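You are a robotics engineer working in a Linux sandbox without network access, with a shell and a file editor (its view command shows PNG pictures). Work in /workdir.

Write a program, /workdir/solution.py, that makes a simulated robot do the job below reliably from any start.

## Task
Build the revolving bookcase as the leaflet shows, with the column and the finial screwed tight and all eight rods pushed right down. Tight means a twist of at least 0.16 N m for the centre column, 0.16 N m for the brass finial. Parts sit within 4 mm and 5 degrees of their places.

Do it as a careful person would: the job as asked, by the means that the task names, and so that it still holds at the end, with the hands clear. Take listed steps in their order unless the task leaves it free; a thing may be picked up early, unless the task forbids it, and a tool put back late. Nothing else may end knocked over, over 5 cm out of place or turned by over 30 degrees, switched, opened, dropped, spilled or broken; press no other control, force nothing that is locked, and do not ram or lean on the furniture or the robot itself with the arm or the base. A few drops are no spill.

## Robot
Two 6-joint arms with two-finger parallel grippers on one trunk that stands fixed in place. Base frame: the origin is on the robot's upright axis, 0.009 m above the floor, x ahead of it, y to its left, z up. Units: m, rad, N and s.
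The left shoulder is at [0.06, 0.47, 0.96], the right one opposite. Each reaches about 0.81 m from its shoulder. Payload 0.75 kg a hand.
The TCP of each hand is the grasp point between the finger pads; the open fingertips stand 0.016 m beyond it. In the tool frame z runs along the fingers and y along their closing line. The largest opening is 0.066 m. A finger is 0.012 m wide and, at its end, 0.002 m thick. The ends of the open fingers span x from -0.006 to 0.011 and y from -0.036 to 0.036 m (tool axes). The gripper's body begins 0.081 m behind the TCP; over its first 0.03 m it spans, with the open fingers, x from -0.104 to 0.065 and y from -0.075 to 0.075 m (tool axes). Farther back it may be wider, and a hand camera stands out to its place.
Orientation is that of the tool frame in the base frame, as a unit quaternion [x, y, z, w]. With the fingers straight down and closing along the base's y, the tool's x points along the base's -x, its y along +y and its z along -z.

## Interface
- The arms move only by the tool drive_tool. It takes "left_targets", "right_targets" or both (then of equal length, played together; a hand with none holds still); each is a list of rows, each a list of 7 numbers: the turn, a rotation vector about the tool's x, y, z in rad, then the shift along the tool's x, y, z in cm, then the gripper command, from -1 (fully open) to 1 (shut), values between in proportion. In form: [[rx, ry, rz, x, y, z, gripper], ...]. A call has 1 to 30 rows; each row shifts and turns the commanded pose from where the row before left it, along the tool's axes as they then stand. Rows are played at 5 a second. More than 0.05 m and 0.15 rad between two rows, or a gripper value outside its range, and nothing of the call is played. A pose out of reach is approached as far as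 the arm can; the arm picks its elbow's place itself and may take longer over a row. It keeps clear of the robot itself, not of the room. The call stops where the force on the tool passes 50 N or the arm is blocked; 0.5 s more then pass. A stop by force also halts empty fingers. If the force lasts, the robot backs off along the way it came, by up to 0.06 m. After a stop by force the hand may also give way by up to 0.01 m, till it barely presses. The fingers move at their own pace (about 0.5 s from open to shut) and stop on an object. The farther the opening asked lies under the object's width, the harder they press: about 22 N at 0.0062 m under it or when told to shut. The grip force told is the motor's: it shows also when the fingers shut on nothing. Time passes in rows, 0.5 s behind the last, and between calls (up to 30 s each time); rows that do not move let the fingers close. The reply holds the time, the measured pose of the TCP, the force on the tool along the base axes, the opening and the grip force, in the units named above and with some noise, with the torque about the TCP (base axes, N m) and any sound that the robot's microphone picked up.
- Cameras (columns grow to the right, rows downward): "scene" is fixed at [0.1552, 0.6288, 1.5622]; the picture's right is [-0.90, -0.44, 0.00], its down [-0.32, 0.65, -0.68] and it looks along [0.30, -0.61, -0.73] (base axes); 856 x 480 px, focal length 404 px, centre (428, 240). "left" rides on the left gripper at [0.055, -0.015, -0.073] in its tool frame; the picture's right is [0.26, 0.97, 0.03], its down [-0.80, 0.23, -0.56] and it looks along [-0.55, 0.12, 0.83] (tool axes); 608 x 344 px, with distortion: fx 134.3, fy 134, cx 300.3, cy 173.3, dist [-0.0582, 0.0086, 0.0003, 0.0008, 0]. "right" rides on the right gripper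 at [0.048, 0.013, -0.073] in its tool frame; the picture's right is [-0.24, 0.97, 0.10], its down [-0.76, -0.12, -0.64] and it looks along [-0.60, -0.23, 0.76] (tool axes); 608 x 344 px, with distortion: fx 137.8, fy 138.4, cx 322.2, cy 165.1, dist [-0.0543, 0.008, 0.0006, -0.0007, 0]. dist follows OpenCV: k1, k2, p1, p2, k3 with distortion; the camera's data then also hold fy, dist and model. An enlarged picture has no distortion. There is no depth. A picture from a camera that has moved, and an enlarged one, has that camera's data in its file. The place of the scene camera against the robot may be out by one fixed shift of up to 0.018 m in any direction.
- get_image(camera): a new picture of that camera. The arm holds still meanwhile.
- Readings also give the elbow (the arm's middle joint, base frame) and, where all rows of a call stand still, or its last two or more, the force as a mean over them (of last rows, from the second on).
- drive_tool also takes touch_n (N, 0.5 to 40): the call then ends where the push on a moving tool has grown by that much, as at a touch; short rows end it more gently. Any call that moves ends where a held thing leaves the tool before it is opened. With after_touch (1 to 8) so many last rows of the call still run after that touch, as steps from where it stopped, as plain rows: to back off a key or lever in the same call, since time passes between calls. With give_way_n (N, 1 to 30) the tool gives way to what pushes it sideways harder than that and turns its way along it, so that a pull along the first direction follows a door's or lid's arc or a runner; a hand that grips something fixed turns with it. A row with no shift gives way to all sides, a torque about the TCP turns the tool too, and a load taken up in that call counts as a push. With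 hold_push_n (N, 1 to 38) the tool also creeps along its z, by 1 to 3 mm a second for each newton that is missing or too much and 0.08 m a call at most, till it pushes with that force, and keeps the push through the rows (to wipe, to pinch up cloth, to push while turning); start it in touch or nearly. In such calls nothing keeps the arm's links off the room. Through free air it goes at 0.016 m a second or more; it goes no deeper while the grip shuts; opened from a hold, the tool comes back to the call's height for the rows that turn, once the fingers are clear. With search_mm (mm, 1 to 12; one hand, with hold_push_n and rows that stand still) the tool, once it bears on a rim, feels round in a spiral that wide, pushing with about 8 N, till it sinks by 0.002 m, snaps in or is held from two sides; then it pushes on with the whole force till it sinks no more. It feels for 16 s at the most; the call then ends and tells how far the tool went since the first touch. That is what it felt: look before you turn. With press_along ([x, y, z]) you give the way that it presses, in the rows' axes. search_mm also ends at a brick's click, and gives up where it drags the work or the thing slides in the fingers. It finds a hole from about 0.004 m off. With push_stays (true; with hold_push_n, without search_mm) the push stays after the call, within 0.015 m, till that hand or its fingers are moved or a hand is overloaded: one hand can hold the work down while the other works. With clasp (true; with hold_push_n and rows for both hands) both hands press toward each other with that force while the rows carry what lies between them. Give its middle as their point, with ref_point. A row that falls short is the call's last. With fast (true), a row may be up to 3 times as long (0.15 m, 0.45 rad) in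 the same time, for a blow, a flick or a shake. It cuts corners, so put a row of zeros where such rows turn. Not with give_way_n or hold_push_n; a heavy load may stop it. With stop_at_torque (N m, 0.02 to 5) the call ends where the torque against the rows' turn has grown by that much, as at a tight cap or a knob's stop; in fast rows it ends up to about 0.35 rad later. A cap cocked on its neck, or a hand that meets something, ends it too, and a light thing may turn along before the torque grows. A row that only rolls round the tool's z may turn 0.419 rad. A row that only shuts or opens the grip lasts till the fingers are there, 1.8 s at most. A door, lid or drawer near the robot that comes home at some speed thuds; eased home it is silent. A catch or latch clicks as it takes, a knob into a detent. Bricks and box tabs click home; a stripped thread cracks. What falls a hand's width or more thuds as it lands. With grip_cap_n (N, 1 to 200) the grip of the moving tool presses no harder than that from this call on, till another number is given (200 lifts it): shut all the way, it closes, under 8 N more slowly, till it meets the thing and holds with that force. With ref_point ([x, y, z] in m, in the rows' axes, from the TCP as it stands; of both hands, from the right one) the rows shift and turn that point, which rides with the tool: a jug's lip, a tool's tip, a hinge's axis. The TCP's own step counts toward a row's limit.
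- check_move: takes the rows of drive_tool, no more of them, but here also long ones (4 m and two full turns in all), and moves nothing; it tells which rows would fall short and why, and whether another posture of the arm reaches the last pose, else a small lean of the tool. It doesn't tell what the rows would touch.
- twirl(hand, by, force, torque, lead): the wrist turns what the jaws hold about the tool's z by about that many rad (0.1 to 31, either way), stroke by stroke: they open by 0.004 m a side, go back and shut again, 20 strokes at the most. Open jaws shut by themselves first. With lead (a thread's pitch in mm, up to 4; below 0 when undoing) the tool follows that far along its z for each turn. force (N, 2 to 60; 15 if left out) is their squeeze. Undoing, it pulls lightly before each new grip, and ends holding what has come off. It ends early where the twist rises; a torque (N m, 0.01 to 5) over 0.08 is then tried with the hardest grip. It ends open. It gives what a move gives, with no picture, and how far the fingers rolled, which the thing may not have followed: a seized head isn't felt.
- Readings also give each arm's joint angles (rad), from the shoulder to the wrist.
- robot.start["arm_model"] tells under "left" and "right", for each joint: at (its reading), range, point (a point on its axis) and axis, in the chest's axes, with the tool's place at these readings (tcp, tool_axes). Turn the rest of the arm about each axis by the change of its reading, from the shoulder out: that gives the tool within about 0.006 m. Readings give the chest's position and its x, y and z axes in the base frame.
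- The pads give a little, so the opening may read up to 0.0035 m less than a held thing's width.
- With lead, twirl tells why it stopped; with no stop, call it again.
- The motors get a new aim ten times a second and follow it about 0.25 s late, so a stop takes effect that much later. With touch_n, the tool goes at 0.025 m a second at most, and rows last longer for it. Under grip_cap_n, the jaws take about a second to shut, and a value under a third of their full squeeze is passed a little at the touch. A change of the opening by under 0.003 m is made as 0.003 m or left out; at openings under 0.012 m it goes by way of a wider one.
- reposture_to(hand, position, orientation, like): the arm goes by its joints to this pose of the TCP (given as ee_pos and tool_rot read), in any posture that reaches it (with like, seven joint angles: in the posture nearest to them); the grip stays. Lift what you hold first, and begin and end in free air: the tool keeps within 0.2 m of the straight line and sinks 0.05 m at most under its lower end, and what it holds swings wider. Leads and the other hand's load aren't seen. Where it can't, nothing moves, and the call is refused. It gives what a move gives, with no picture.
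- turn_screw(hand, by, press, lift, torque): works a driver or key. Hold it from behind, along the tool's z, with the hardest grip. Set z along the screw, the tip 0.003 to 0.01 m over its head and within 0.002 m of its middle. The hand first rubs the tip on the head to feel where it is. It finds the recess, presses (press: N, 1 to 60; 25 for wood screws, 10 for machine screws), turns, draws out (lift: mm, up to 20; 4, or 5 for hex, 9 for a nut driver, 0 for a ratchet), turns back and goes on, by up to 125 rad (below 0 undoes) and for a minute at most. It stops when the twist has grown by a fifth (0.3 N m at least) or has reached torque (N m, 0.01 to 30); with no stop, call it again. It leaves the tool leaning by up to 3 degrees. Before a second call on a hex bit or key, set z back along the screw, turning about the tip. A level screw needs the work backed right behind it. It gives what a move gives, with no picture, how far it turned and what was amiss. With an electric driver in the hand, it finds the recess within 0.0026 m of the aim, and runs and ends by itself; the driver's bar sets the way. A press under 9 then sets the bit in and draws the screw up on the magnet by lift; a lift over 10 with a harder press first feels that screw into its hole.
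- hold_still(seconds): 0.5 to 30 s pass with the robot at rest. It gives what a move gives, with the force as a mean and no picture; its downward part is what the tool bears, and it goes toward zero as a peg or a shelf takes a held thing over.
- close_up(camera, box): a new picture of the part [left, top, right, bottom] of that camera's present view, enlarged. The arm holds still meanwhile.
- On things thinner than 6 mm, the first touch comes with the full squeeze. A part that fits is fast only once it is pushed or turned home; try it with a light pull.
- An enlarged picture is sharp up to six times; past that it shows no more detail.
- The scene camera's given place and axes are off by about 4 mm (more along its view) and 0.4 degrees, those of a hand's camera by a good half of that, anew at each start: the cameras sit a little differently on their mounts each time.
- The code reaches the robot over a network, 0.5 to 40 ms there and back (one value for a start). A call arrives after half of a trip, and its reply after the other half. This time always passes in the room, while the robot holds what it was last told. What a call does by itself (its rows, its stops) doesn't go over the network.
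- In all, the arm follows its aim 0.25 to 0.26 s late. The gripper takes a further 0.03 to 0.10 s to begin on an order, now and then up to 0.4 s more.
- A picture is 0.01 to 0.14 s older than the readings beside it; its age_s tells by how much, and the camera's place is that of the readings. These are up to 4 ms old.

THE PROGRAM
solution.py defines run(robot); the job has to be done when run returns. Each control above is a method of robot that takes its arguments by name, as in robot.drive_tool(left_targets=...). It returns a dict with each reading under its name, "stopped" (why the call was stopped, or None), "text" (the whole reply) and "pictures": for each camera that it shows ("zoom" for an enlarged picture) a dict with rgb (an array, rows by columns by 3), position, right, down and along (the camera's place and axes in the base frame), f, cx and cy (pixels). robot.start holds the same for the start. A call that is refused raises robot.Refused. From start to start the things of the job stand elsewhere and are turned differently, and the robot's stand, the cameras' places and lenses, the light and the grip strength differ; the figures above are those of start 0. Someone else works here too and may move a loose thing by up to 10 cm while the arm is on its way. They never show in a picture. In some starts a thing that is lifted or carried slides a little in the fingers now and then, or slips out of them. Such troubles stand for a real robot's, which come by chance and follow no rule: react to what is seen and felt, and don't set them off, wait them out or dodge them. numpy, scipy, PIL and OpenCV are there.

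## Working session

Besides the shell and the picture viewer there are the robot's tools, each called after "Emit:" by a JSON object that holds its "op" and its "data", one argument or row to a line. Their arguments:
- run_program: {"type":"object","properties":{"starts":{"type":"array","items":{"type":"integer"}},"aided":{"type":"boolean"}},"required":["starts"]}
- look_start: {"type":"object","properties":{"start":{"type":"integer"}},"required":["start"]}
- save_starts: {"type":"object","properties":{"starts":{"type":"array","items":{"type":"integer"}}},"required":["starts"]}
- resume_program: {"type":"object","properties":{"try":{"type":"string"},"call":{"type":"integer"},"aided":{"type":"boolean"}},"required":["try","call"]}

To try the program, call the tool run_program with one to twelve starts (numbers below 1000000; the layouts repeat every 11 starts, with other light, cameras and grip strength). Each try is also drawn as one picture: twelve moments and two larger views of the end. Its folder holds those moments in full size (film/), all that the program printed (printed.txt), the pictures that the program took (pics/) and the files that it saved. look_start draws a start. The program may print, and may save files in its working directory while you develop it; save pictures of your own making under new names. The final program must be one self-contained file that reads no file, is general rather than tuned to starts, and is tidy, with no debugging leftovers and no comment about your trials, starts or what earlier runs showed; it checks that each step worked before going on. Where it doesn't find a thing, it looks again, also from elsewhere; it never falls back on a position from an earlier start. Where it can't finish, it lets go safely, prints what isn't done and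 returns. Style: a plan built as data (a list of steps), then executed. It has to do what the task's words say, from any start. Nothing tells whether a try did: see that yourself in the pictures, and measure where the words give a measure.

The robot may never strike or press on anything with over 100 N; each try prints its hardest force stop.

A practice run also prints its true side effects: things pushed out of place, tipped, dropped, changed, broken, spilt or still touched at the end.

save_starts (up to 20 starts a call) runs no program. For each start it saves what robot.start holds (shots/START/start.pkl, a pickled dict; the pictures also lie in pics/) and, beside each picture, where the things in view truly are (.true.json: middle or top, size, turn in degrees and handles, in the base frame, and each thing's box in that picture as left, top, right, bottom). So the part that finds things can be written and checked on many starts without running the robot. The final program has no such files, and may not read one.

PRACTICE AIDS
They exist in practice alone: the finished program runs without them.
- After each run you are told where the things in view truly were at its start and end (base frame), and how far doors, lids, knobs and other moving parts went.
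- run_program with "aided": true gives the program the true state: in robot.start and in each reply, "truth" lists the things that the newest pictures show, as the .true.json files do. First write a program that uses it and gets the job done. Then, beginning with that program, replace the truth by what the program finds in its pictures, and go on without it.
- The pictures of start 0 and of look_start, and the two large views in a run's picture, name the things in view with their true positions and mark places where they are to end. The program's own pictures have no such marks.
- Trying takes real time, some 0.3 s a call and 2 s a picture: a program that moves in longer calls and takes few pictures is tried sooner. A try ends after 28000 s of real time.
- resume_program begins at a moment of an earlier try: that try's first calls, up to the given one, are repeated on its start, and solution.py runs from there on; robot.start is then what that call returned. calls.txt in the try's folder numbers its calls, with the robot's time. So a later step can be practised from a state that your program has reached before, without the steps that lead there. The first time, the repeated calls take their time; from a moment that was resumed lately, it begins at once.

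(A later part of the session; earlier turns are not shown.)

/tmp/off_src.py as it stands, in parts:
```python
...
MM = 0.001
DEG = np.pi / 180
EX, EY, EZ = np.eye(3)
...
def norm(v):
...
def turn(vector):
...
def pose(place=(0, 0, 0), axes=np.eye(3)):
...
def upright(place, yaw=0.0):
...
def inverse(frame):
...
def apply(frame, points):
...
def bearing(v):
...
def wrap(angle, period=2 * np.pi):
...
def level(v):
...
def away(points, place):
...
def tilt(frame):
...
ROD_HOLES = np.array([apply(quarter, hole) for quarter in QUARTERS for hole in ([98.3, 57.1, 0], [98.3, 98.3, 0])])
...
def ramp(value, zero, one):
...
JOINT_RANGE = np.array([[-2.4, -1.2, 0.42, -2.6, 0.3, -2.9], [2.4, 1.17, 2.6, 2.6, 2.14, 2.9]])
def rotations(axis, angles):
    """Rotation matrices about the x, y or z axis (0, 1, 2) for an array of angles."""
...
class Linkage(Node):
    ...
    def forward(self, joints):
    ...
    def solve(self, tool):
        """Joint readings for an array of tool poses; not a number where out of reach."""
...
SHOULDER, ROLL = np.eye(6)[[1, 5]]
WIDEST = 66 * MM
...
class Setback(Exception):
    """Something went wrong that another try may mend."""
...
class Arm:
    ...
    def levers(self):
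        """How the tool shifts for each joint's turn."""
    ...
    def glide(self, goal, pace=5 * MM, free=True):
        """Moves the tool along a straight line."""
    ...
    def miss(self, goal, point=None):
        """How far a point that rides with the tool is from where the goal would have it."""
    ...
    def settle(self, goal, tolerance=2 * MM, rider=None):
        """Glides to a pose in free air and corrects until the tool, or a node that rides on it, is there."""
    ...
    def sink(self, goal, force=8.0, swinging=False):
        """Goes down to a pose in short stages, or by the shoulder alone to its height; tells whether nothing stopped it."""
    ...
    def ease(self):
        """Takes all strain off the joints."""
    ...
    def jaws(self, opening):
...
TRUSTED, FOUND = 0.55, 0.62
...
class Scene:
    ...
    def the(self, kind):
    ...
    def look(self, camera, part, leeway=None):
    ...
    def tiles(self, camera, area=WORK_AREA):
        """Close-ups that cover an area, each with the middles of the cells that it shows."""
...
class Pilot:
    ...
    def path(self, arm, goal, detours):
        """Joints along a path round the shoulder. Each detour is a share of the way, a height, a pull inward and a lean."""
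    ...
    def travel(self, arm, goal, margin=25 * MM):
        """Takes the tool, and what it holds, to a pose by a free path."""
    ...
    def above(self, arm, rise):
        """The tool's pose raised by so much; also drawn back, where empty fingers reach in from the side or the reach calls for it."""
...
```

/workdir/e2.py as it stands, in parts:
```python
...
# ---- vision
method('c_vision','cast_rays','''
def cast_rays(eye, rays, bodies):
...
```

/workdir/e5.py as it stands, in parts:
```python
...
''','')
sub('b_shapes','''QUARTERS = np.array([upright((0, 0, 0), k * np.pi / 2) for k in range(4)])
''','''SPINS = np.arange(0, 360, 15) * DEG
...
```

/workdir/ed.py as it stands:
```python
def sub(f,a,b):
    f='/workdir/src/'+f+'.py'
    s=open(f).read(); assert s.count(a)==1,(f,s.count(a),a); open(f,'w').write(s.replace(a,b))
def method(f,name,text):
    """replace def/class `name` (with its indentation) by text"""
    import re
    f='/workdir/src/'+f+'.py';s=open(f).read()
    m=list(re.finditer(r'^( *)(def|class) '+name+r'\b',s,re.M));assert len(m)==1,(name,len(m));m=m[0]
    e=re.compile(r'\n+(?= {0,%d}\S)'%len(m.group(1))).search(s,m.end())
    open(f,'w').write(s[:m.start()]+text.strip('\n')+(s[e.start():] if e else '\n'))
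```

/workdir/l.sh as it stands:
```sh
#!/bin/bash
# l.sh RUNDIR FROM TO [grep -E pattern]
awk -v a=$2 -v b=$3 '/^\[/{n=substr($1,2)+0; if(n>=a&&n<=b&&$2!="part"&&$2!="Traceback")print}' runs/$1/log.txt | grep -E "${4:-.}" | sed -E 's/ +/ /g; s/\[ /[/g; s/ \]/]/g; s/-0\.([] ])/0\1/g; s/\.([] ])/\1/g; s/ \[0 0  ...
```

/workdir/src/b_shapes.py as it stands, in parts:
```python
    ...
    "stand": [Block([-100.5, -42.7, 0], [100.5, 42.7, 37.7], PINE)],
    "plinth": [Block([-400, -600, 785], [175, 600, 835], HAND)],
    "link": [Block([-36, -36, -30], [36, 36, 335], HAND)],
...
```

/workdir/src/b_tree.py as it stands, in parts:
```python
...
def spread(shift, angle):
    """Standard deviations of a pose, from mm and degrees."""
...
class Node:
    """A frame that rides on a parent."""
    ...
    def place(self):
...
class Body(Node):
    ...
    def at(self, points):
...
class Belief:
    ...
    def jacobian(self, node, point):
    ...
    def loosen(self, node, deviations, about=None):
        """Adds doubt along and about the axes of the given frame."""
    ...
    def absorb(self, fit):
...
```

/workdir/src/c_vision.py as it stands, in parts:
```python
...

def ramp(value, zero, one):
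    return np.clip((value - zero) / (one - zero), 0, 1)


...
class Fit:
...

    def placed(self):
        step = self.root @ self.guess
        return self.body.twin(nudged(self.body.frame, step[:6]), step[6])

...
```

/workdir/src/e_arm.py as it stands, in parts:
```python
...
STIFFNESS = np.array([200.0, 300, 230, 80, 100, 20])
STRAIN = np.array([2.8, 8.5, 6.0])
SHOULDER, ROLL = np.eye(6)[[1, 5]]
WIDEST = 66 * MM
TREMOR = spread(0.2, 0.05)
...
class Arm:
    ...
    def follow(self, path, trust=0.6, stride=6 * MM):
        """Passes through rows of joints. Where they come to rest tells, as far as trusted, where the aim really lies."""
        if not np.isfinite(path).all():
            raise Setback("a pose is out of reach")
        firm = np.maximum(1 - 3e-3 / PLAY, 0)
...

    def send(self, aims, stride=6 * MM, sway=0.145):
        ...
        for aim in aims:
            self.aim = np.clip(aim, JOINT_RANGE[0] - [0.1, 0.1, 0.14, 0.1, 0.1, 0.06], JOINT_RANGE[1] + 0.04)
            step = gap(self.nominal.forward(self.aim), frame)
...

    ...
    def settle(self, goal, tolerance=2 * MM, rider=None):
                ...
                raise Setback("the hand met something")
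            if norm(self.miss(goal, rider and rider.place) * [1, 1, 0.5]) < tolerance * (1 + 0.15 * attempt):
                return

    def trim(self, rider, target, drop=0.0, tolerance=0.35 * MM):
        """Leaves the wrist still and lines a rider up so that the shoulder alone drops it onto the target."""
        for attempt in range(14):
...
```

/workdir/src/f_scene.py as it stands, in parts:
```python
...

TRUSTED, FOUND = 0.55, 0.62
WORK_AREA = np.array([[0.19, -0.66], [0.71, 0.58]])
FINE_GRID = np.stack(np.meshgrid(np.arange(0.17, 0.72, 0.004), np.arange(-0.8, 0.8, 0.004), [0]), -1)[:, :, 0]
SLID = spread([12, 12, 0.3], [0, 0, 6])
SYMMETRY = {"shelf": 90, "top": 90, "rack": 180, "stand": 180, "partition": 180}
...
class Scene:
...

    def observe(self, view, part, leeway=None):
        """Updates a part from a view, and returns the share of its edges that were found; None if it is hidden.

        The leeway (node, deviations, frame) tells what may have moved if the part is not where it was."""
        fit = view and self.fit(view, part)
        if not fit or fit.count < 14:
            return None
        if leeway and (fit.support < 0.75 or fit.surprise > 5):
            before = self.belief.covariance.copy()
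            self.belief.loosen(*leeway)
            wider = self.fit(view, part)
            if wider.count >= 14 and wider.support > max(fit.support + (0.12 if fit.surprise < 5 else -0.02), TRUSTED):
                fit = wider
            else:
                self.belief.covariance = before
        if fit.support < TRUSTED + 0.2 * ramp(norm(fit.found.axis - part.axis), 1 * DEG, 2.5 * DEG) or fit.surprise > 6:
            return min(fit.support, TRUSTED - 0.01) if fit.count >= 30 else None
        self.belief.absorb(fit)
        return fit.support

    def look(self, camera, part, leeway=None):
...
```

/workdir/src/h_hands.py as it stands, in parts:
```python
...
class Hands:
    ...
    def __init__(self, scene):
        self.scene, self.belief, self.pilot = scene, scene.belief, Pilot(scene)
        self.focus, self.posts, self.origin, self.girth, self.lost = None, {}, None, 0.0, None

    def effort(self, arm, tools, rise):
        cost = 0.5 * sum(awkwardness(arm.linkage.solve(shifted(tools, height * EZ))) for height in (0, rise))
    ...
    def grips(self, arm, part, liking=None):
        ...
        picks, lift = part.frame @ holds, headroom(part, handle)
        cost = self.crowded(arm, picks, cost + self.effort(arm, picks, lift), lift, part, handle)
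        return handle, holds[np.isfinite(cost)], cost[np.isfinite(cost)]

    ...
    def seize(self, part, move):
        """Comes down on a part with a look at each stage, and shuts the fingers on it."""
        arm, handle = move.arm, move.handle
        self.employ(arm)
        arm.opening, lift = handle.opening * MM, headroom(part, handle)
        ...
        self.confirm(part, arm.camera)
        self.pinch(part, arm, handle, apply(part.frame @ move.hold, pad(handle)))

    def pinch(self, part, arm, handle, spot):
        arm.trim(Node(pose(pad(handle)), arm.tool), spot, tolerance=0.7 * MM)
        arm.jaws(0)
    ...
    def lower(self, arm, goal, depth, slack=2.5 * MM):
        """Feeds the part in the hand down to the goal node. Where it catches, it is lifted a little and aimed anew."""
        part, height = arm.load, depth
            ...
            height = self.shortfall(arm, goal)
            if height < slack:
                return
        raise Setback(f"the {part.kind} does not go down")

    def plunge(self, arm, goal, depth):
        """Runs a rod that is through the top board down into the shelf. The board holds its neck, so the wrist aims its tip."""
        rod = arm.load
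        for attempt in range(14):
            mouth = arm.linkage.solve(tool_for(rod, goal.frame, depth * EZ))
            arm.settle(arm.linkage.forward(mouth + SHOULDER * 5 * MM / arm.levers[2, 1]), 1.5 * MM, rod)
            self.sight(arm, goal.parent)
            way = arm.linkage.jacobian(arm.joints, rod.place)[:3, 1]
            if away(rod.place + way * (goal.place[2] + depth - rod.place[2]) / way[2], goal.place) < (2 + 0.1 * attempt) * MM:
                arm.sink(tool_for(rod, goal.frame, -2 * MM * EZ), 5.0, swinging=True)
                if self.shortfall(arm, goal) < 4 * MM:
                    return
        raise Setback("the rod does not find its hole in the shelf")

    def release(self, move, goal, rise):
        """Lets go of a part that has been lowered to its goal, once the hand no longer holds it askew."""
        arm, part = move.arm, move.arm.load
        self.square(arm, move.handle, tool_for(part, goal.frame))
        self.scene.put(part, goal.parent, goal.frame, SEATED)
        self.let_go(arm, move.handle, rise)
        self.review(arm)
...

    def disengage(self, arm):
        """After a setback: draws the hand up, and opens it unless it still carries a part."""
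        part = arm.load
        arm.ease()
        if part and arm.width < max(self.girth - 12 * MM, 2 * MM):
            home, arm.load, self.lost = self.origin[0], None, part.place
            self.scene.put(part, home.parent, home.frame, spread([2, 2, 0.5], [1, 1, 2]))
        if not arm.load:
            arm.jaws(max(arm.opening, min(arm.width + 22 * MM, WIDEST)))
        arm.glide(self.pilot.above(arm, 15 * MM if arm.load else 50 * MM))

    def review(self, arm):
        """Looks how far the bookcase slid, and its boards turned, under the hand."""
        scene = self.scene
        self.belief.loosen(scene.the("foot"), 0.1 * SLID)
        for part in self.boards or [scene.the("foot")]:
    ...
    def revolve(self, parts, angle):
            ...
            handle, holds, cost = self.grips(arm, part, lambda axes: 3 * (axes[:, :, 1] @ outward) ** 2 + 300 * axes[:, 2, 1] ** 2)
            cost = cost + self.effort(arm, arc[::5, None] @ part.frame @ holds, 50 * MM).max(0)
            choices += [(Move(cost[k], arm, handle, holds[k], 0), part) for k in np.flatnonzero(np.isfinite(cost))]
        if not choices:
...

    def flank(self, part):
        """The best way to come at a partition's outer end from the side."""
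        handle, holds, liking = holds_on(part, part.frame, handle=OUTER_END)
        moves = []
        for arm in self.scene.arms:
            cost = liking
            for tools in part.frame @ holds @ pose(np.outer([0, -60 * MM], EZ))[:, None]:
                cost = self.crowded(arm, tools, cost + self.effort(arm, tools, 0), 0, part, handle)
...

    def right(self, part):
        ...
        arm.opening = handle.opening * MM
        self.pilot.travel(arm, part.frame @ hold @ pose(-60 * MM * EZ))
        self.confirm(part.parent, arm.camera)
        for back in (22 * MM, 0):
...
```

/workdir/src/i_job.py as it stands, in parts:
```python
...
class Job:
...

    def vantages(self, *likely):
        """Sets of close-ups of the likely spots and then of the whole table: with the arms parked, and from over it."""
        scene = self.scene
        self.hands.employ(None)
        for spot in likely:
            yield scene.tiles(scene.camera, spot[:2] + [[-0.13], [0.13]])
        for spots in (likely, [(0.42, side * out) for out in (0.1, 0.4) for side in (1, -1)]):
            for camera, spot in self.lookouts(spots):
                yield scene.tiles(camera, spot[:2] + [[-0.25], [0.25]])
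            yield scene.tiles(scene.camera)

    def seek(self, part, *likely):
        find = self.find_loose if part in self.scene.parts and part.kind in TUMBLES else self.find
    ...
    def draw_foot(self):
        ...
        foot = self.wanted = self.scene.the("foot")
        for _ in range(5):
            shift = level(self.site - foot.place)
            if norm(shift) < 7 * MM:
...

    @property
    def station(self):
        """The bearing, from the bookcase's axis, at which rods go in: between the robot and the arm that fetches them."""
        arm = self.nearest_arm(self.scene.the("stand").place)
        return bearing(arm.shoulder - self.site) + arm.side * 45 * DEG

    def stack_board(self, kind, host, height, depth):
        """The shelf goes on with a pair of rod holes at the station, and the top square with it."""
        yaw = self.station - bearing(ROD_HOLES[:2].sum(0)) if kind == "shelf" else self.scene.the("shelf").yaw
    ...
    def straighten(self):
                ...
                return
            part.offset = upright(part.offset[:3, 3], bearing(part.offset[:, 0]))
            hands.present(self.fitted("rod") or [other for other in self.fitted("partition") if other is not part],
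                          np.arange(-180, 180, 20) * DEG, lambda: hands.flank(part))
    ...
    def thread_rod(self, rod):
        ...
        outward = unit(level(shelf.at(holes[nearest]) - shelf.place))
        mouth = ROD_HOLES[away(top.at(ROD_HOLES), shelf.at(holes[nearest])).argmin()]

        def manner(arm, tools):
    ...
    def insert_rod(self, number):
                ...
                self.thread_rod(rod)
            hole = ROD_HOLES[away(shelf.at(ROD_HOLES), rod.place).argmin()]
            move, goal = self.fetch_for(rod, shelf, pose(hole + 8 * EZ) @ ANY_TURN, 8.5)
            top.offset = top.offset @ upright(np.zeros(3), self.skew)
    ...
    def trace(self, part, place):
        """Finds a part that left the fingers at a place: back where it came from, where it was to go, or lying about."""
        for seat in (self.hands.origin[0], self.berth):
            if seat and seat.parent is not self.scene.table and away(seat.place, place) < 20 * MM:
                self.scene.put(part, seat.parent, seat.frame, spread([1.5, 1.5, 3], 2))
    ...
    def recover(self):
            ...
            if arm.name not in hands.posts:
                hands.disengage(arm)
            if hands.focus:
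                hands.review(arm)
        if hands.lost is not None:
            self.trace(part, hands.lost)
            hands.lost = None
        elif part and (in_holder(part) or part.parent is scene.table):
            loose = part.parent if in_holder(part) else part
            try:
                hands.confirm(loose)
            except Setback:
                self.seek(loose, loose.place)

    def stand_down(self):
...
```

```bash
cd /workdir && python3 - <<'E'
from ed import *
# observe
method('f_scene','observe','''
    def observe(self, view, part, leeway=None):
        """Updates a part from a view, and returns the share of its edges that were found; None if it is hidden.

        The leeway (node, deviations, frame) tells what may have moved if the part is not where it was."""
        fit, before = view and self.fit(view, part), self.belief.covariance.copy()
        if not fit or fit.count < 14:
            return None
        if leeway and (fit.support < 0.75 or fit.surprise > 5):
            self.belief.loosen(*leeway)
            wider = self.fit(view, part)
            if wider.sound and wider.support - fit.support > (max(0.12, 12 / wider.count) if fit.surprise < 5 else -0.02):
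                fit = wider
            else:
                self.belief.covariance = before
        if not fit.sound:
            return min(fit.support, TRUSTED - 0.01) if fit.count >= 30 else None
        self.belief.absorb(fit)
        return fit.support
''')
sub('f_scene','TRUSTED, FOUND = 0.55, 0.62\n','')
sub('c_vision','def ramp(value, zero, one):','TRUSTED, FOUND = 0.55, 0.62\n\n\ndef ramp(value, zero, one):')
sub('c_vision','''    def placed(self):
''','''    @property
    def sound(self):
        """Whether enough edges were found; it takes more of them to tip a body."""
        needed = TRUSTED + 0.2 * ramp(norm(self.found.axis - self.body.axis), 1 * DEG, 2.5 * DEG)
        return self.count >= 14 and self.support >= needed and self.surprise <= 6

    def placed(self):
''')
sub('b_shapes','[175, 600, 835]','[186, 600, 845]')
# arm
sub('e_arm','''STRAIN = np.array([2.8, 8.5, 6.0])
''','''STRAIN = np.array([2.8, 8.5, 6.0])
JOINT_STOPS = JOINT_RANGE[0] - [0.1, 0.1, 0.14, 0.1, 0.1, 0.06], JOINT_RANGE[1] + 0.04
''')
sub('e_arm','np.clip(aim, JOINT_RANGE[0] - [0.1, 0.1, 0.14, 0.1, 0.1, 0.06], JOINT_RANGE[1] + 0.04)','np.clip(aim, *JOINT_STOPS)')
sub('e_arm','''        if not np.isfinite(path).all():
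''','''        if not np.isfinite(path).all() or norm(path[-1] - np.clip(path[-1], *JOINT_STOPS)) > 0.02:
''')
sub('e_arm','''* (1 + 0.15 * attempt):
                return
''','''* (1 + 0.15 * attempt):
                return
        if norm(self.miss(goal)) > 15 * MM:
            raise Setback("the arm does not get there")
''')
# hands
method('h_hands','confirm','''
    def spot(self, part, *cameras):
        """Updates a part from the first camera that shows it, beginning with the given ones; tells whether one did."""
        cameras = dict.fromkeys((*cameras, self.scene.camera, *(arm.camera for arm in self.scene.arms)))
        return any((self.scene.look(camera, part, self.leeway(part)) or 0) >= TRUSTED for camera in cameras)

    def confirm(self, part, *cameras):
        if not self.spot(part, *cameras):
            raise Setback(f"the {part.kind} is not where it was")
''')
sub('h_hands','''Where it catches, it is lifted a little and aimed anew."""''','''Where it catches or twists, it is lifted a little and aimed anew."""''')
sub('h_hands','''            if height < slack:
                return
''','''            if height < slack and (abs(wrap(part.yaw - goal.yaw)) < 3 * DEG or part.kind != "top"):
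                return
''')
method('h_hands','plunge','''
    def plunge(self, arm, goal, depth):
        """Runs a rod that is through the top board down into the shelf.

        The board holds its neck, so the wrist aims its tip; after a miss, to one side and the other of the hole as seen."""
        rod, misses, neck = arm.load, 0, pose(0.16 * EZ)
        for attempt in range(14):
            sway = turn(arm.tool.frame[:3, 1] @ goal.frame[:3, :3] * (-1) ** misses * (misses // 2) * DEG)
            aim = Node(neck @ pose(axes=sway) @ inverse(neck), goal)
            mouth = arm.linkage.solve(tool_for(rod, aim.frame, depth * EZ))
            arm.settle(arm.linkage.forward(mouth + SHOULDER * 5 * MM / arm.levers[2, 1]), 1.5 * MM, rod)
            self.sight(arm, goal.parent)
            way = arm.linkage.jacobian(arm.joints, rod.place)[:3, 1]
            if away(rod.place + way * (aim.place[2] + depth - rod.place[2]) / way[2], aim.place) < (2 + 0.1 * attempt) * MM:
                arm.sink(tool_for(rod, aim.frame, -2 * MM * EZ), 5.0, swinging=True)
                if self.shortfall(arm, goal) < 4 * MM:
                    return
                misses += 1
        raise Setback("the rod does not find its hole in the shelf")
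''')
method('h_hands','disengage','''
    def disengage(self, arm):
        """After a setback: draws the hand up, and opens it unless it still carries a part that would fall."""
        part = arm.load
        arm.ease()
        if part:
            home = self.origin[0]
            threaded = home.parent is self.scene.the("top") and part.place[2] < home.place[2] + 30 * MM
            if threaded or arm.width < max(self.girth - 12 * MM, 2 * MM):
                arm.load, self.lost = None, (home if threaded else part).place
                self.scene.put(part, home.parent, home.frame, spread([2, 2, 0.5], [1, 1, 2]))
        if not arm.load:
            arm.jaws(max(arm.opening, min(arm.width + 22 * MM, WIDEST)))
        arm.glide(self.pilot.above(arm, 15 * MM if arm.load else 50 * MM))
''')
sub('h_hands','''            cost = cost + self.effort(arm, arc[::5, None] @ part.frame @ holds, 50 * MM).max(0)
''','''            cost = cost + self.effort(arm, arc[::5, None] @ part.frame @ holds, 50 * MM).max(0) - 25 * holds[:, :3, 3] @ outward
''')
sub('h_hands','''        """The best way to come at a partition's outer end from the side."""
        handle, holds, liking = holds_on(part, part.frame, handle=OUTER_END)
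        moves = []
''','''        """The best way to come from the side at where a partition's outer end belongs."""
        frame, moves = upright(part.place, part.yaw), []
        handle, holds, liking = holds_on(part, frame, handle=OUTER_END)
''')
sub('h_hands','for tools in part.frame @ holds @ pose(np.outer','for tools in frame @ holds @ pose(np.outer')
sub('h_hands','''        self.pilot.travel(arm, part.frame @ hold @ pose(-60 * MM * EZ))
''','''        self.pilot.travel(arm, upright(part.place, part.yaw) @ hold @ pose(-60 * MM * EZ))
        part.offset = upright(part.offset[:3, 3], bearing(part.offset[:, 0]))
''')
sub('i_job','''            part.offset = upright(part.offset[:3, 3], bearing(part.offset[:, 0]))
''','')
# whim
sub('h_hands','''        self.focus, self.posts, self.origin, self.girth, self.lost = None, {}, None, 0.0, None
''','''        self.focus, self.posts, self.origin, self.girth, self.lost = None, {}, None, 0.0, None
        self.fumbled = []
''')
sub('h_hands','''        cost = self.crowded(arm, picks, cost + self.effort(arm, picks, lift), lift, part, handle)
''','''        for tool in self.fumbled:
            cost = cost + ramp(np.linalg.norm((picks - tool) * [1, 1, 1, 20], axis=(1, 2)), 1.2, 0)
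        cost = self.crowded(arm, picks, cost + self.effort(arm, picks, lift), lift, part, handle)
''')
sub('h_hands','''        """Comes down on a part with a look at each stage, and shuts the fingers on it."""
        arm, handle = move.arm, move.handle
''','''        """Comes down on a part with a look at each stage, and shuts the fingers on it. A hold that fails is shunned after."""
        arm, handle = move.arm, move.handle
        self.fumbled.append(part.frame @ move.hold)
''')
sub('h_hands','''        self.pinch(part, arm, handle, apply(part.frame @ move.hold, pad(handle)))

''','''        self.pinch(part, arm, handle, apply(part.frame @ move.hold, pad(handle)))
        self.fumbled.pop()

''')
# job
method('i_job','vantages','''
    def vantages(self, *likely):
        """Sets of close-ups of the likely spots and then of the whole table: from over it, and with the arms parked."""
        scene = self.scene
        for spots in (likely, [(0.42, side * out) for out in (0.1, 0.4) for side in (1, -1)]):
            for camera, spot in self.lookouts(spots):
                yield scene.tiles(camera, spot[:2] + [[-0.25], [0.25]])
            self.hands.employ(None)
            for spot in likely:
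                yield scene.tiles(scene.camera, spot[:2] + [[-0.13], [0.13]])
            yield scene.tiles(scene.camera)
''')
sub('i_job','''        for _ in range(5):
            shift = level(self.site - foot.place)''','''        for _ in range(8):
            shift = level(self.site - foot.place)''')
sub('i_job','''        mouth = ROD_HOLES[away(top.at(ROD_HOLES), shelf.at(holes[nearest])).argmin()]
''','''        mouth = rotations(2, shelf.yaw - top.yaw - self.skew) @ holes[nearest]
''')
sub('i_job','''            hole = ROD_HOLES[away(shelf.at(ROD_HOLES), rod.place).argmin()]
''','''            hole = rotations(2, top.yaw + self.skew - shelf.yaw) @ ROD_HOLES[away(top.at(ROD_HOLES), rod.at(165 * EZ)).argmin()]
''')
sub('i_job','''        for seat in (self.hands.origin[0], self.berth):
''','''        for seat in (self.hands.origin and self.hands.origin[0], self.berth):
''')
sub('i_job','''"""Finds a part that left the fingers at a place:''','''"""Finds a part that went missing at a place:''')
sub('i_job','''        if hands.lost is not None:
            self.trace(part, hands.lost)
            hands.lost = None
        elif part and (in_holder(part) or part.parent is scene.table):
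            loose = part.parent if in_holder(part) else part
            try:
                hands.confirm(loose)
            except Setback:
                self.seek(loose, loose.place)
''','''        if hands.lost is None and part and part.parent is scene.table and (tilt(part.frame) > 0.2 or not hands.spot(part)):
            hands.lost = part.place
        if hands.lost is not None:
            self.trace(part, hands.lost)
            hands.lost = None
        elif part and in_holder(part) and not hands.spot(part.parent):
            self.seek(part.parent, part.parent.place)
''')
E
sed -i 's/def spot(self, part, \*cameras)/def sees(self, part, *cameras)/; s/self\.spot(part, \*cameras)/self.sees(part, *cameras)/; s/hands\.spot(/hands.sees(/g' src/h_hands.py src/i_job.py
sed -n 1,45p src/b_tree.py; cat z_dev.py | sed -n 1,140p | cut -c1-260; cat xd.py
```

```text
# ---------------------------------------------------------------- poses and the doubt about them

def twists(frame, point):
    """How a point shifts and turns, in world axes, per shift and turn of the frame along its own axes."""
    axes = frame[:3, :3]
    return np.block([[axes, np.cross(axes.T, point - frame[:3, 3]).T], [np.zeros((3, 3)), axes]])


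def spread(shift, angle):
    """Standard deviations of a pose, from mm and degrees."""
    return np.r_[np.broadcast_to(shift, 3) * MM, np.broadcast_to(angle, 3) * DEG]


class Node:
    """A frame that rides on a parent."""

    def __init__(self, offset, parent=None):
        self.offset, self.parent, self.slot = offset, parent, None

    @property
    def frame(self):
        return self.offset if self.parent is None else self.parent.frame @ self.offset

    @property
    def place(self):
        return self.frame[:3, 3].copy()

    @property
    def axis(self):
        return self.frame[:3, 2].copy()

    @property
    def yaw(self):
        return bearing(self.frame[:3, 0])

    def motions(self, point):
        return twists(self.frame, point)

    def correct(self, step):
        self.offset = self.offset @ pose(step[:3], turn(step[3:]))


class Body(Node):


# ================================================================ development only
import pickle, time, traceback, os, base64, zlib, io
np.set_printoptions(precision=1, suppress=True, linewidth=220, legacy='1.25')
class D: setbacks = 0; calls = 0; t = 0; log = None; data = []; view = None; im = None; last = None; hist = []; quiet = None; resumed = False
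class Abort(BaseException): pass
def log(*a):
    print('[%d]' % D.calls, *a, file=D.log); D.log.flush()
class Pk(pickle.Pickler):
    def persistent_id(s, o):
        if isinstance(o, type) and globals().get(o.__name__) is o and o.__name__ not in ('Rotation', 'ConvexHull'): return o.__name__
        if type(o) is list:
            for k, v in SHAPES.items():
                if v is o: return 'SHAPES[%r]' % k
class Upk(pickle.Unpickler):
    def persistent_load(s, n): return OldHandle if n == 'Handle' else eval(n)
class OldHandle:
    def __new__(c, *a): return Handle(*(a[:2] + a[3:] if len(a) == 6 else a))
def checkpoint(i, job):
    with open('ck%04d.pkl' % D.calls, 'wb') as f: Pk(f).dump((i, D.calls, job))
def mm(v): return np.round(np.asarray(v) * 1000, 1)
class Proxy:
    def __getattr__(s, n):
        if n.startswith('__'): raise AttributeError(n)
        f = getattr(D.robot, n)
        if n in ('start', 'Refused'): return f
        def g(**k):
            D.calls += 1
            r = f(**k); D.t = r.get('time', D.t)
            if n not in ('close_up', 'get_image'):
                D.last = r
                std = ('ee_pos', 'tool_rot', 'ft_force', 'mean force', 'wrist_torque', 'gripper_width', 'grasp_force', 'joint angles', '_elbow', 'chest', 'joints allow', 'time:')
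                x = [l for l in r['text'].split('\n') if l and not any(q in l for q in std)]
                if x or n != 'drive_tool': log('  !', n, {a: b for a, b in k.items() if 'targets' not in a}, x)
            return r
        return g
def wrapm(cls, name, before=None, after=None):
    f = getattr(cls, name)
    def g(s, *a, **k):
        c = before(s, *a, **k) if before else None
        r = f(s, *a, **k)
        if after: after(s, r, c, *a, **k)
        return r
    setattr(cls, name, g)
def _obs(s, r, c, view, part, leeway=None):
    if view is None: return log('   obs', part.kind, 'out of sight')
    d = gap(part.frame, c)
    with open('obs.pkl', 'ab') as f: Pk(f).dump(dict(n=D.calls, k=view.k, cam=view.camera.name, gains=view.camera.gains, frame=view.frame, f=view.f, part=part.twin(part.frame), on=getattr(part.parent, 'kind', 'table' if part.parent is s.table else 'hand'), cov
    log('   obs', view.camera.name, part.kind, 'hidden' if r is None else '%.2f' % r, ' '.join('(%.2f n%d s%.1f)' % x for x in D.hist), mm(d[:3]), d[3:] / DEG)
    if D.view is not view: D.view, D.im = view, np.clip(view.rgb, 0, 255).astype(np.uint8)[:, :, ::-1].copy()
    e = Edges(view, part, s.screens(view.camera, part), 7)
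    for p, kd in zip(e.pixels, e.kind):
        cv2.circle(D.im, tuple(int(x) for x in np.round(p * 16)), 14, [(0, 255, 0), (0, 255, 160), (255, 255, 0), (255, 0, 255)][int(kd)] if (r or 0) >= TRUSTED else (0, 0, 255), -1, cv2.LINE_AA, 4)
    cv2.putText(D.im, str(D.calls), (4, 18), 0, 0.6, (0, 255, 255), 2)
    cv2.imwrite('o%04d.jpg' % D.calls, D.im, [1, 85])
D.k = 0
wrapm(View, '__init__', lambda s, *a: (setattr(s, 'k', D.k), setattr(D, 'k', D.k + 1)))
def _pre(s, view, part, leeway=None):
    D.hist = []; return part.frame.copy()
wrapm(Scene, 'observe', _pre, _obs)
wrapm(Scene, 'fit', None, lambda s, r, c, *a: D.hist.append((r.support, r.count, r.surprise)))
wrapm(Scene, 'search', None, lambda s, r, c, b, *a, **k: log(' search', b.kind, *[('%.2f' % r.support, mm(r.found.place), round(r.found.yaw / DEG), round(tilt(r.found.frame) / DEG), round(r.found.size, 3)) for r in r[:2]]))
wrapm(Arm, 'send', lambda s, *a, **k: s.aim.copy(), lambda s, r, c, *a, **k: D.data.append(dict(n=D.calls, h=s.name, before=c, aim=s.aim.copy(), q=s.joints.copy(), f=s.force, tq=D.last[s.name + '_wrist_torque'], w=s.width, load=s.load and s.load.kind)))
wrapm(Arm, 'glide', None, lambda s, r, c, goal, *a, **k: D.quiet is None and log('  glide', s.name, mm(goal[:3, 3]), 'miss', mm(s.miss(goal, s.load and s.load.place)), gap(goal, s.tool.frame)[3:] / DEG, 'F', s.force, 'w', mm(s.width), '' if k.get('free', True)
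wrapm(Arm, 'trim', lambda *a, **k: D.calls, lambda s, r, c, rider, target, *a, **k: log('  trim', D.calls - c, 'off', mm(rider.place - target)))
wrapm(Arm, 'sink', lambda s, *a, **k: (setattr(D, 'quiet', []), s.push), lambda s, r, c, goal, *a, **k: (log('  sink', r, k, 'miss', mm(s.miss(goal, s.load and s.load.place)), 'push %.0f' % c[1], [round(x) for x in D.quiet], 'F', s.force), setattr(D, 'quiet', 
wrapm(Arm, 'follow', None, lambda s, *a, **k: D.quiet is not None and D.quiet.append(s.push))
wrapm(Arm, 'jaws', lambda s, *a, **k: s.tool.place, lambda s, r, c, *a, **k: log('  jaws', s.name, mm(s.width), 'moved', mm(s.tool.place - c), 'F', s.force))
wrapm(Pilot, 'travel', lambda *a, **k: time.process_time(), lambda s, r, c, arm, goal, *a, **k: log(' travel', arm.name, mm(goal[:3, 3]), 'miss', mm(arm.miss(goal)), 'q', np.round(arm.joints / DEG), 'cpu %.1f' % (time.process_time() - c)))
wrapm(Hands, 'seize', lambda s, part, r: log(' take', part.kind, mm(part.place), r.arm.name, round(r.cost, 2), 'dir', np.round(100 * r.hold[:3, 2]), mm(r.hold[:3, 3])))
wrapm(Hands, 'revolve', lambda s, parts, a: log(' revolve %.0f' % (a / DEG)))
wrapm(Arm, 'press', lambda s, *a, **k: s.tool.place, lambda s, r, c, *a, **k: log('  press', np.array(a), 'moved', mm(s.tool.place - c), 'F', s.force, 'twist', s.torque[2]))
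wrapm(Arm, 'yields', lambda s: s.force, lambda s, r, c: r and log('  YIELDS', c))
wrapm(Hands, 'release', lambda s, move, goal, *a: log('  release at', mm(move.arm.load.place - goal.place), 'tilt %.1f' % (tilt(move.arm.load.frame) / DEG)))
wrapm(Hands, 'examine', None, lambda s, r, c, p: log('  examined', p.kind, mm(p.offset[:3, 3] / p.size), 'tilt %.1f' % (tilt(p.frame) / DEG)))
def upgrade(job):
    job.__dict__.setdefault('wanted', None)
    for a in job.scene.arms: a.__dict__.setdefault('torque', np.zeros(3))
    if not hasattr(job.hands, 'posts'):
        job.hands.posts = {}; job.hands.focus = None if job.hands.site is None else (job.hands.site + np.outer([0.06, 0.22], EZ), job.scene.parts)
    job.__dict__.setdefault('berth', None); job.hands.__dict__.setdefault('lost', None); job.hands.__dict__.setdefault('girth', 0.01)
    if job.hands.focus and len(job.hands.focus) == 2: job.hands.focus += (0.3,)
    if not hasattr(job.scene, 'mapped'):
        m = np.zeros(FINE_GRID.shape[:2], bool)
        if job.bare is not None: m[np.rint((job.bare[:, 1] + .8) / .004).astype(int), np.rint((job.bare[:, 0] - .17) / .004).astype(int)] = 1
        job.scene.mapped = grown(m, 8)
def state(job):
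    log('STATE size %.4f table %.1f' % (job.belief.size, 1000 * job.scene.height), 'site', job.site is not None and mm(job.site))
    for p in job.scene.parts:
        log('  part', p.kind, mm(p.place), 'yaw %.1f tilt %.1f' % (p.yaw / DEG, tilt(p.frame) / DEG), 'on', getattr(p.parent, 'kind', '-'), mm(p.offset[:3, 3] / job.belief.size))
def traced(i, step):
    def act(job, *a):
        if D.resumed: D.resumed = False; raise Setback('resumed')
        log('STEP', i, step.title, 't %.0f cpu %.0f' % (D.t, time.process_time())); D.job = job
        checkpoint(i, job)
        try: return step.action(job, *a)
        except Setback as e:
            log('SETBACK', e, ' <- '.join(f.name for f in traceback.extract_tb(e.__traceback__)[::-1] if f.name != 'g'))
            checkpoint(i, job)
            D.setbacks += 1
            if D.setbacks > STRICT: raise Abort(str(e))
            raise
        except Exception:
            log('BUG', traceback.format_exc()); checkpoint(i, job); raise
    return step._replace(action=act)
_run, _Job = run, Job
def run(robot):
    global PLAN
    D.robot, D.log, first = robot, open('log.txt', 'w'), 0
    if RESUME:
        first, D.calls, job = Upk(io.BytesIO(zlib.decompress(base64.b64decode(RESUME)))).load()
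        Job.__init__ = lambda s, r: s.__dict__.update(job.__dict__)
        D.job = job; upgrade(job)
    if FIRST: first = FIRST
    if 'extra' in globals() or LAST < 99: Job.stand_down = lambda s: 0
    PLAN = [traced(i, s) for i, s in enumerate(PLAN)][first:LAST]
    try:
        _run(Proxy())
        if 'extra' in globals(): extra(D.job)
    except (Exception, Abort) as e:
        log(traceback.format_exc()); print('FAILED', repr(e))
    finally:
        checkpoint(first + len(PLAN), D.job) if not os.path.exists('ck%04d.pkl' % D.calls) else 0
        state(D.job); pickle.dump(D.data, open('data.pkl', 'wb')); log('END t %.0f cpu %.0f' % (D.t, time.process_time()))
wrapm(Hands, 'right', lambda s, part: (lambda r: log(' right', mm(part.place), r.arm.name, round(r.cost, 2), 'dir', np.round(100 * (part.frame @ r.hold)[:3, 2]), mm(r.hold[:3, 3]), 'q', np.round(r.arm.linkage.solve(part.frame @ r.hold) / DEG)))(s.flank(part)))
wrapm(Hands, 'gauge', None, lambda s, r, c, p, *a: log('  gauged', p.kind, mm(p.offset[:3, 3] / p.size), 'tilt %.1f' % (tilt(p.offset) / DEG)))
wrapm(Hands, 'shortfall', None, lambda s, r, c, *a: log('  shortfall', mm(r)))
wrapm(Hands, 'review', None, lambda s, r, c, *a: len(s.boards) > 1 and log('  skew %.1f' % (D.job.skew / DEG)))
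_recover = Job.recover
def _rec(job):
    try: _recover(job)
    except Exception as e:
        log('SETBACK in recover' if isinstance(e, Setback) else 'BUG ' + traceback.format_exc(), e, ' <- '.join(f.name for f in traceback.extract_tb(e.__traceback__)[::-1] if f.name != 'g'))
        D.setbacks += 3
        if D.setbacks > STRICT: raise Abort(str(e))
        raise
Job.recover = _rec
def _sk(s, sought, tiles, *a, **k):
    if k.get('fallen'):

# ---- test of the recovery: the program itself opens its fingers on the way
DROPS = {'rod': [1, 7, 0.1, 0.55]}
_follow = Arm.follow
def _f(s, path, trust=.6, stride=6 * MM):
    if not hasattr(D, 'rng'): D.rng = np.random.default_rng(int(abs(s.joints[0]) * 1e6))
    d = s.load and stride > 30 * MM and DROPS.get(s.load.kind)
    if d and d[0] and len(D.job.fitted(s.load.kind)) >= d[1]:
        d[0] -= 1
        k = int(D.rng.uniform(*d[2:]) * len(path)) + 1
        _follow(s, path[:k], trust, stride)
        log('DROP', s.load.kind, mm(s.load.place))
        with contextlib.suppress(Setback): s.jaws(min(s.width + 14 * MM, WIDEST))
        s.jaws(0)
        raise Setback('test drop')
    return _follow(s, path, trust, stride)
Arm.follow = _f
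_ins = Job.insert_rod
Job.insert_rod = lambda s, n: _ins(s, min(n, 7))
PLAN = PLAN[:21] + PLAN[22:] + PLAN[21:22]
```

```bash
cd /workdir && python3 - <<'E'
from ed import *
sub('f_scene','''            if wider.sound and wider.support - fit.support > (max(0.12, 12 / wider.count) if fit.surprise < 5 else -0.02):
                fit = wider
            else:
                self.belief.covariance = before
''','''            margin = max(0.12, 12 / max(wider.count, 1)) if fit.surprise < 5 else -0.02
            if wider.count >= 14 and wider.support > max(fit.support + margin, TRUSTED):
                fit = wider
            if not (fit is wider and fit.sound):
                self.belief.covariance = before
''')
sub('h_hands','< 3 * DEG or part.kind != "top"','< 4 * DEG or part.kind != "top"')
E
sed -i "s/job.hands.__dict__.setdefault('girth', 0.01)/job.hands.__dict__.setdefault('girth', 0.01); job.hands.__dict__.setdefault('fumbled', [])/" z_dev.py
cat fk.sh; timeout 500 ./fk.sh 2>&1 | tail -30 | cut -c1-200
```

```text
#!/bin/bash
cd /workdir; (timeout 550 python3 fake.py ck/s{0,1,2,3,4}/ck0000.pkl & timeout 550 python3 fake.py ck/s{5,7,8,9,10}/ck0000.pkl; wait)
ck/s0/ck0000.pkl ok 750 cpu 38 [338.8  32.  735.8]
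ck/s1/ck0000.pkl ok 761 cpu 35 [352.7  40.  738.8]
ck/s2/ck0000.pkl ok 751 cpu 27 [339.2  32.  737.5]
ck/s3/ck0000.pkl ok 738 cpu 35 [335.8  28.  737.1]
ck/s4/ck0000.pkl ok 739 cpu 33 [338.5  32.  736.8]
ck/s5/ck0000.pkl ok 822 cpu 31 [340.5  32.  736.5]
ck/s7/ck0000.pkl ok 745 cpu 38 [351.3  40.  738.1]
ck/s8/ck0000.pkl ok 738 cpu 39 [346.4  36.  736.6]
ck/s9/ck0000.pkl ok 751 cpu 35 [341.9  32.  738.3]
ck/s10/ck0000.pkl ok 759 cpu 39 [340.1  32.  737.1]
```

```bash
cd /workdir && python3 build.py loose=14 x=xd.py && cp -r src bak/src_040 && df -h /workdir | tail -1
```

```text
/dev/vda        252G   18G   65G  22% /
```

Emit:
{"op": "run_program", "data": {
  "starts": [396,397,398,399,400,401,402,403,404,405,406,298]
}}

```text
start 396: the simulator could not run this start; take another

start 397: the simulator could not run this start; take another

start 398: the simulator could not run this start; take another

start 399: the simulator could not run this start; take another

start 400: the simulator could not run this start; take another

start 401: the simulator could not run this start; take another

start 402: the simulator could not run this start; take another

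start 403: the simulator could not run this start; take another

start 404: the simulator could not run this start; take another

start 405: the simulator could not run this start; take another

start 406: the program ran to its end; ended at 576 s after 306 calls; force stops 0; side effects: none; picture: runs/040_start406/film.png
truly, at the start (base frame, m): bookcase foot middle [0.534, -0.046, 0.774], turned 46.0 degrees; bearing ring middle [0.254, 0.04, 0.735], turned 62.0 degrees; grooved shelf middle [0.373, 0.274, 0.75], turned -76.0 degrees; partition middle [0.563, 0.374, 0.816], turned -93.0 degrees; partition middle [0.61, 0.372, 0.816], turned -93.0 degrees; partition middle [0.556, 0.236, 0.816], turned -93.0 degrees; partition middle [0.604, 0.233, 0.816], turned -93.0 degrees; top board middle [0.366, -0.375, 0.744], turned -101.0 degrees; gallery rod middle [0.539, -0.246, 0.83], turned -85.0 degrees; gallery rod middle [0.585, -0.243, 0.83], turned -85.0 degrees; gallery rod middle [0.543, -0.296, 0.83], turned -85.0 degrees; gallery rod middle [0.589, -0.292, 0.83], turned -85.0 degrees; gallery rod middle [0.547, -0.345, 0.83], turned -85.0 degrees; gallery rod middle [0.593, -0.342, 0.83], turned -85.0 degrees; gallery rod middle [0.552, -0.395, 0.83], turned -85.0 degrees; gallery rod middle [0.597, -0.391, 0.83], turned -85.0 degrees
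truly, at the end (base frame, m): bookcase foot middle [0.534, -0.046, 0.774], turned 46.0 degrees; bearing ring middle [0.257, 0.041, 0.735], turned 62.0 degrees; grooved shelf middle [0.373, 0.274, 0.75], turned -76.0 degrees; partition middle [0.563, 0.374, 0.816], turned -93.0 degrees; partition middle [0.61, 0.372, 0.816], turned -93.0 degrees; partition middle [0.556, 0.236, 0.816], turned -93.0 degrees; partition middle [0.604, 0.233, 0.816], turned -93.0 degrees; top board middle [0.366, -0.375, 0.744], turned -101.0 degrees; gallery rod middle [0.539, -0.246, 0.83], turned -85.0 degrees; gallery rod middle [0.585, -0.243, 0.83], turned -85.0 degrees; gallery rod middle [0.543, -0.296, 0.83], turned -85.0 degrees; gallery rod middle [0.589, -0.292, 0.83], turned -85.0 degrees; gallery rod middle [0.547, -0.345, 0.83], turned -85.0 degrees; gallery rod middle [0.593, -0.342, 0.83], turned -85.0 degrees; gallery rod middle [0.552, -0.395, 0.83], turned -85.0 degrees; gallery rod middle [0.597, -0.391, 0.83], turned -85.0 degrees
make room: the ring is not as it was in the fingers
make room: the ring is not as it was in the fingers
make room: the ring is not as it was in the fingers
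make room: the ring is not as it was in the fingers
make room: the ring is not as it was in the fingers
make room: the ring is not as it was in the fingers
make room: the ring is not as it was in the fingers
make room: the ring is not as it was in the fingers
Not done: make room; foot within reach; ring on the spindle; shelf on the spindle; column screwed tight; partition 1 in its groove; partition 2 in its groove; partition 3 in its groove; partition 4 in its groove; partitions upright; top board on the pin; rod 1 pushed down; rod 2 pushed down; rod 3 pushed down; rod 4 pushed down; rod 5 pushed down; rod 6 pushed down; rod 7 pushed down; finial screwed tight; everything in its place; rod 8 pushed down

start 298: the simulator could not run this start; take another
```

```bash
cd /workdir; df -h /workdir /tmp | tail -2; free -g | head -2; for d in runs/040_*; do echo "$d $(ls $d | wc -l) $(tail -1 $d/calls.txt 2>/dev/null) $(stat -c %y $d | cut -c12-19)"; done; du -sh runs; ps aux --sort=-%cpu | head -4 | cut -c1-150
```

```text
/dev/vda        252G   21G   61G  26% /
/dev/vda        252G   21G   61G  26% /
               total        used        free      shared  buff/cache   available
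Mem:               3           0           3           0           0           3
runs/040_start298 682  19:44:04
runs/040_start396 676  19:45:07
runs/040_start397 723  19:45:05
runs/040_start398 720  19:44:39
runs/040_start399 750  19:44:52
runs/040_start400 710  19:43:36
runs/040_start401 806  19:45:05
runs/040_start402 724  19:43:47
runs/040_start403 698  19:44:58
runs/040_start404 758  19:44:03
runs/040_start405 727  19:44:31
runs/040_start406 160 306 575.7 s drive_tool 18:45:03
19G	runs
USER       PID %CPU %MEM    VSZ   RSS TTY      STAT START   TIME COMMAND
agent    12176  3.0  0.0   5952  3200 ?        S    19:50   0:00 bash /dev/fd/3
root     10264  0.7  0.0      0     0 ?        I    16:03   1:47 [kdamond.0]
```

```bash
cd /workdir && n=$(grep -m1 SETB runs/040_start406/log.txt | sed -E 's/^\[([0-9]+).*/\1/'); ./l.sh 040_start406 $((n-22)) $((n+30)) | head -70
```

```text
[219] obs left finial .98 (.98 n137 s1.8) [.4 -.4 0]
[219] take ring [250.5 34.8 730.6] right 1.28 dir [-17 0 -98] [5.2 0 18.2]
[223] travel left [80.9 230.9 1020] miss [-.1 -.3 9.1] q [-88 -21 121 5 79 -5] cpu .1
[226] travel right [255.7 34.8 798.8] miss [2.6 4.2 10.4] q [66 55 55 8 77 61] cpu .0
[227] obs right ring .80 (.80 n134 s1.0) [.3 .2 -.3]
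[228] glide right [256 35 783.6] miss [1.1 -1.3 2.5] [0 -.4 -.3] F [-2 -4 1.2] w 65.9 
[229] obs right ring .82 (.82 n135 s.8)
[230] glide right [256 35 752.6] miss [1 -.8 .4] [-.1 -.2 -.1] F [0 1.1 .7] w 65.9 
[231] obs right ring .77 (.77 n140 s1.1) [0 0 -.1]
[234] trim 3 off [.1 .5 .9]
[235] jaws right 40.7 moved [.1 -.1 0] F [-1.2 -1.8 2]
[236] glide right [256.2 35.4 799.5] miss [1.2 2.6 7.4] [.8 -.4 .1] F [-.4 -.1 -2.7] w 40.7 
[237] glide right [256.2 35.4 799.5] miss [-.8 -.8 1.2] [-.1 .2 0] F [1.7 4.2 -2.1] w 40.7 
[238] obs right ring .54 (.57 n130 s2.9) (.60 n129 s2.4)
[239] obs scene ring hidden (.00 n0 s.0)
[240] obs right ring .54 (.58 n136 s2.9) (.59 n135 s.8)
[241] obs scene ring hidden (.00 n0 s.0)
[241] SETBACK the ring is not as it was in the fingers sight <- take <- fetch <- make_room <- act
[243] glide right [256.7 35.8 812] miss [0 1 .8] [.3 -.1 .3] F [-.3 .7 -2.5] w 40.7 
[243] STEP 3 make room t 477 cpu 35
[244] travel right [275.5 -80.1 784.5] miss [-1.1 -1.4 -2.7] q [57 37 89 9 59 50] cpu .0
[245] obs right ring .54 (.57 n132 s2.9) (.59 n129 s2.4)
[246] obs scene ring hidden (.00 n0 s.0)
[247] obs right ring .54 (.59 n130 s3.2) (.61 n132 s.8)
[248] obs scene ring hidden (.00 n0 s.0)
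[248] SETBACK the ring is not as it was in the fingers sight <- set_down <- make_room <- act
[250] glide right [275.9 -79.8 801.3] miss [.6 1.1 -.7] [.1 0 -.2] F [.1 .3 -2.5] w 40.7 
[250] STEP 3 make room t 488 cpu 40
[251] travel right [275.5 -80.1 784.5] miss [-.2 -.2 -.8] q [57 38 89 9 60 50] cpu .0
[252] obs right ring .54 (.60 n129 s3.2) (.59 n133 s2.0)
[253] obs scene ring hidden (.00 n0 s.0)
[254] obs right ring .54 (.63 n131 s3.3) (.57 n132 s1.2)
[255] obs scene ring hidden (.00 n0 s.0)
[255] SETBACK the ring is not as it was in the fingers sight <- set_down <- make_room <- act
[257] glide right [276.6 -78.8 800.3] miss [.5 .5 .7] F [.2 .3 -2.5] w 40.7 
[257] STEP 3 make room t 498 cpu 45
[258] travel right [275.5 -80.1 784.5] miss [-.3 -2.5 -1.5] q [58 37 89 8 59 50] cpu .0
[259] obs right ring .54 (.60 n131 s3.3) (.61 n128 s2.5)
[260] obs scene ring hidden (.00 n0 s.0)
[261] obs right ring .54 (.62 n127 s3.2) (.57 n133 s1.2)
[262] obs scene ring hidden (.00 n0 s.0)
[262] SETBACK the ring is not as it was in the fingers sight <- set_down <- make_room <- act
[264] glide right [274.6 -78.4 800.7] miss [.8 1.3 2.2] [.7 -.5 .1] F [-.5 -.3 -2.8] w 40.7 
[264] STEP 3 make room t 508 cpu 49
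[265] travel right [275.5 -80.1 784.5] miss [-2 .8 -2.5] q [57 37 89 9 60 50] cpu .0
[266] obs right ring .54 (.60 n130 s3.1) (.58 n135 s2.0)
[267] obs scene ring hidden (.00 n0 s.0)
[268] obs right ring .54 (.61 n129 s3.2) (.56 n131 s1.2)
[269] obs scene ring hidden (.00 n0 s.0)
[269] SETBACK the ring is not as it was in the fingers sight <- set_down <- make_room <- act
[271] glide right [277.2 -81.1 800.9] miss [.8 .8 2.1] [.1 0 0] F [.4 -.1 -2.7] w 40.7 
[271] STEP 3 make room t 517 cpu 54
```

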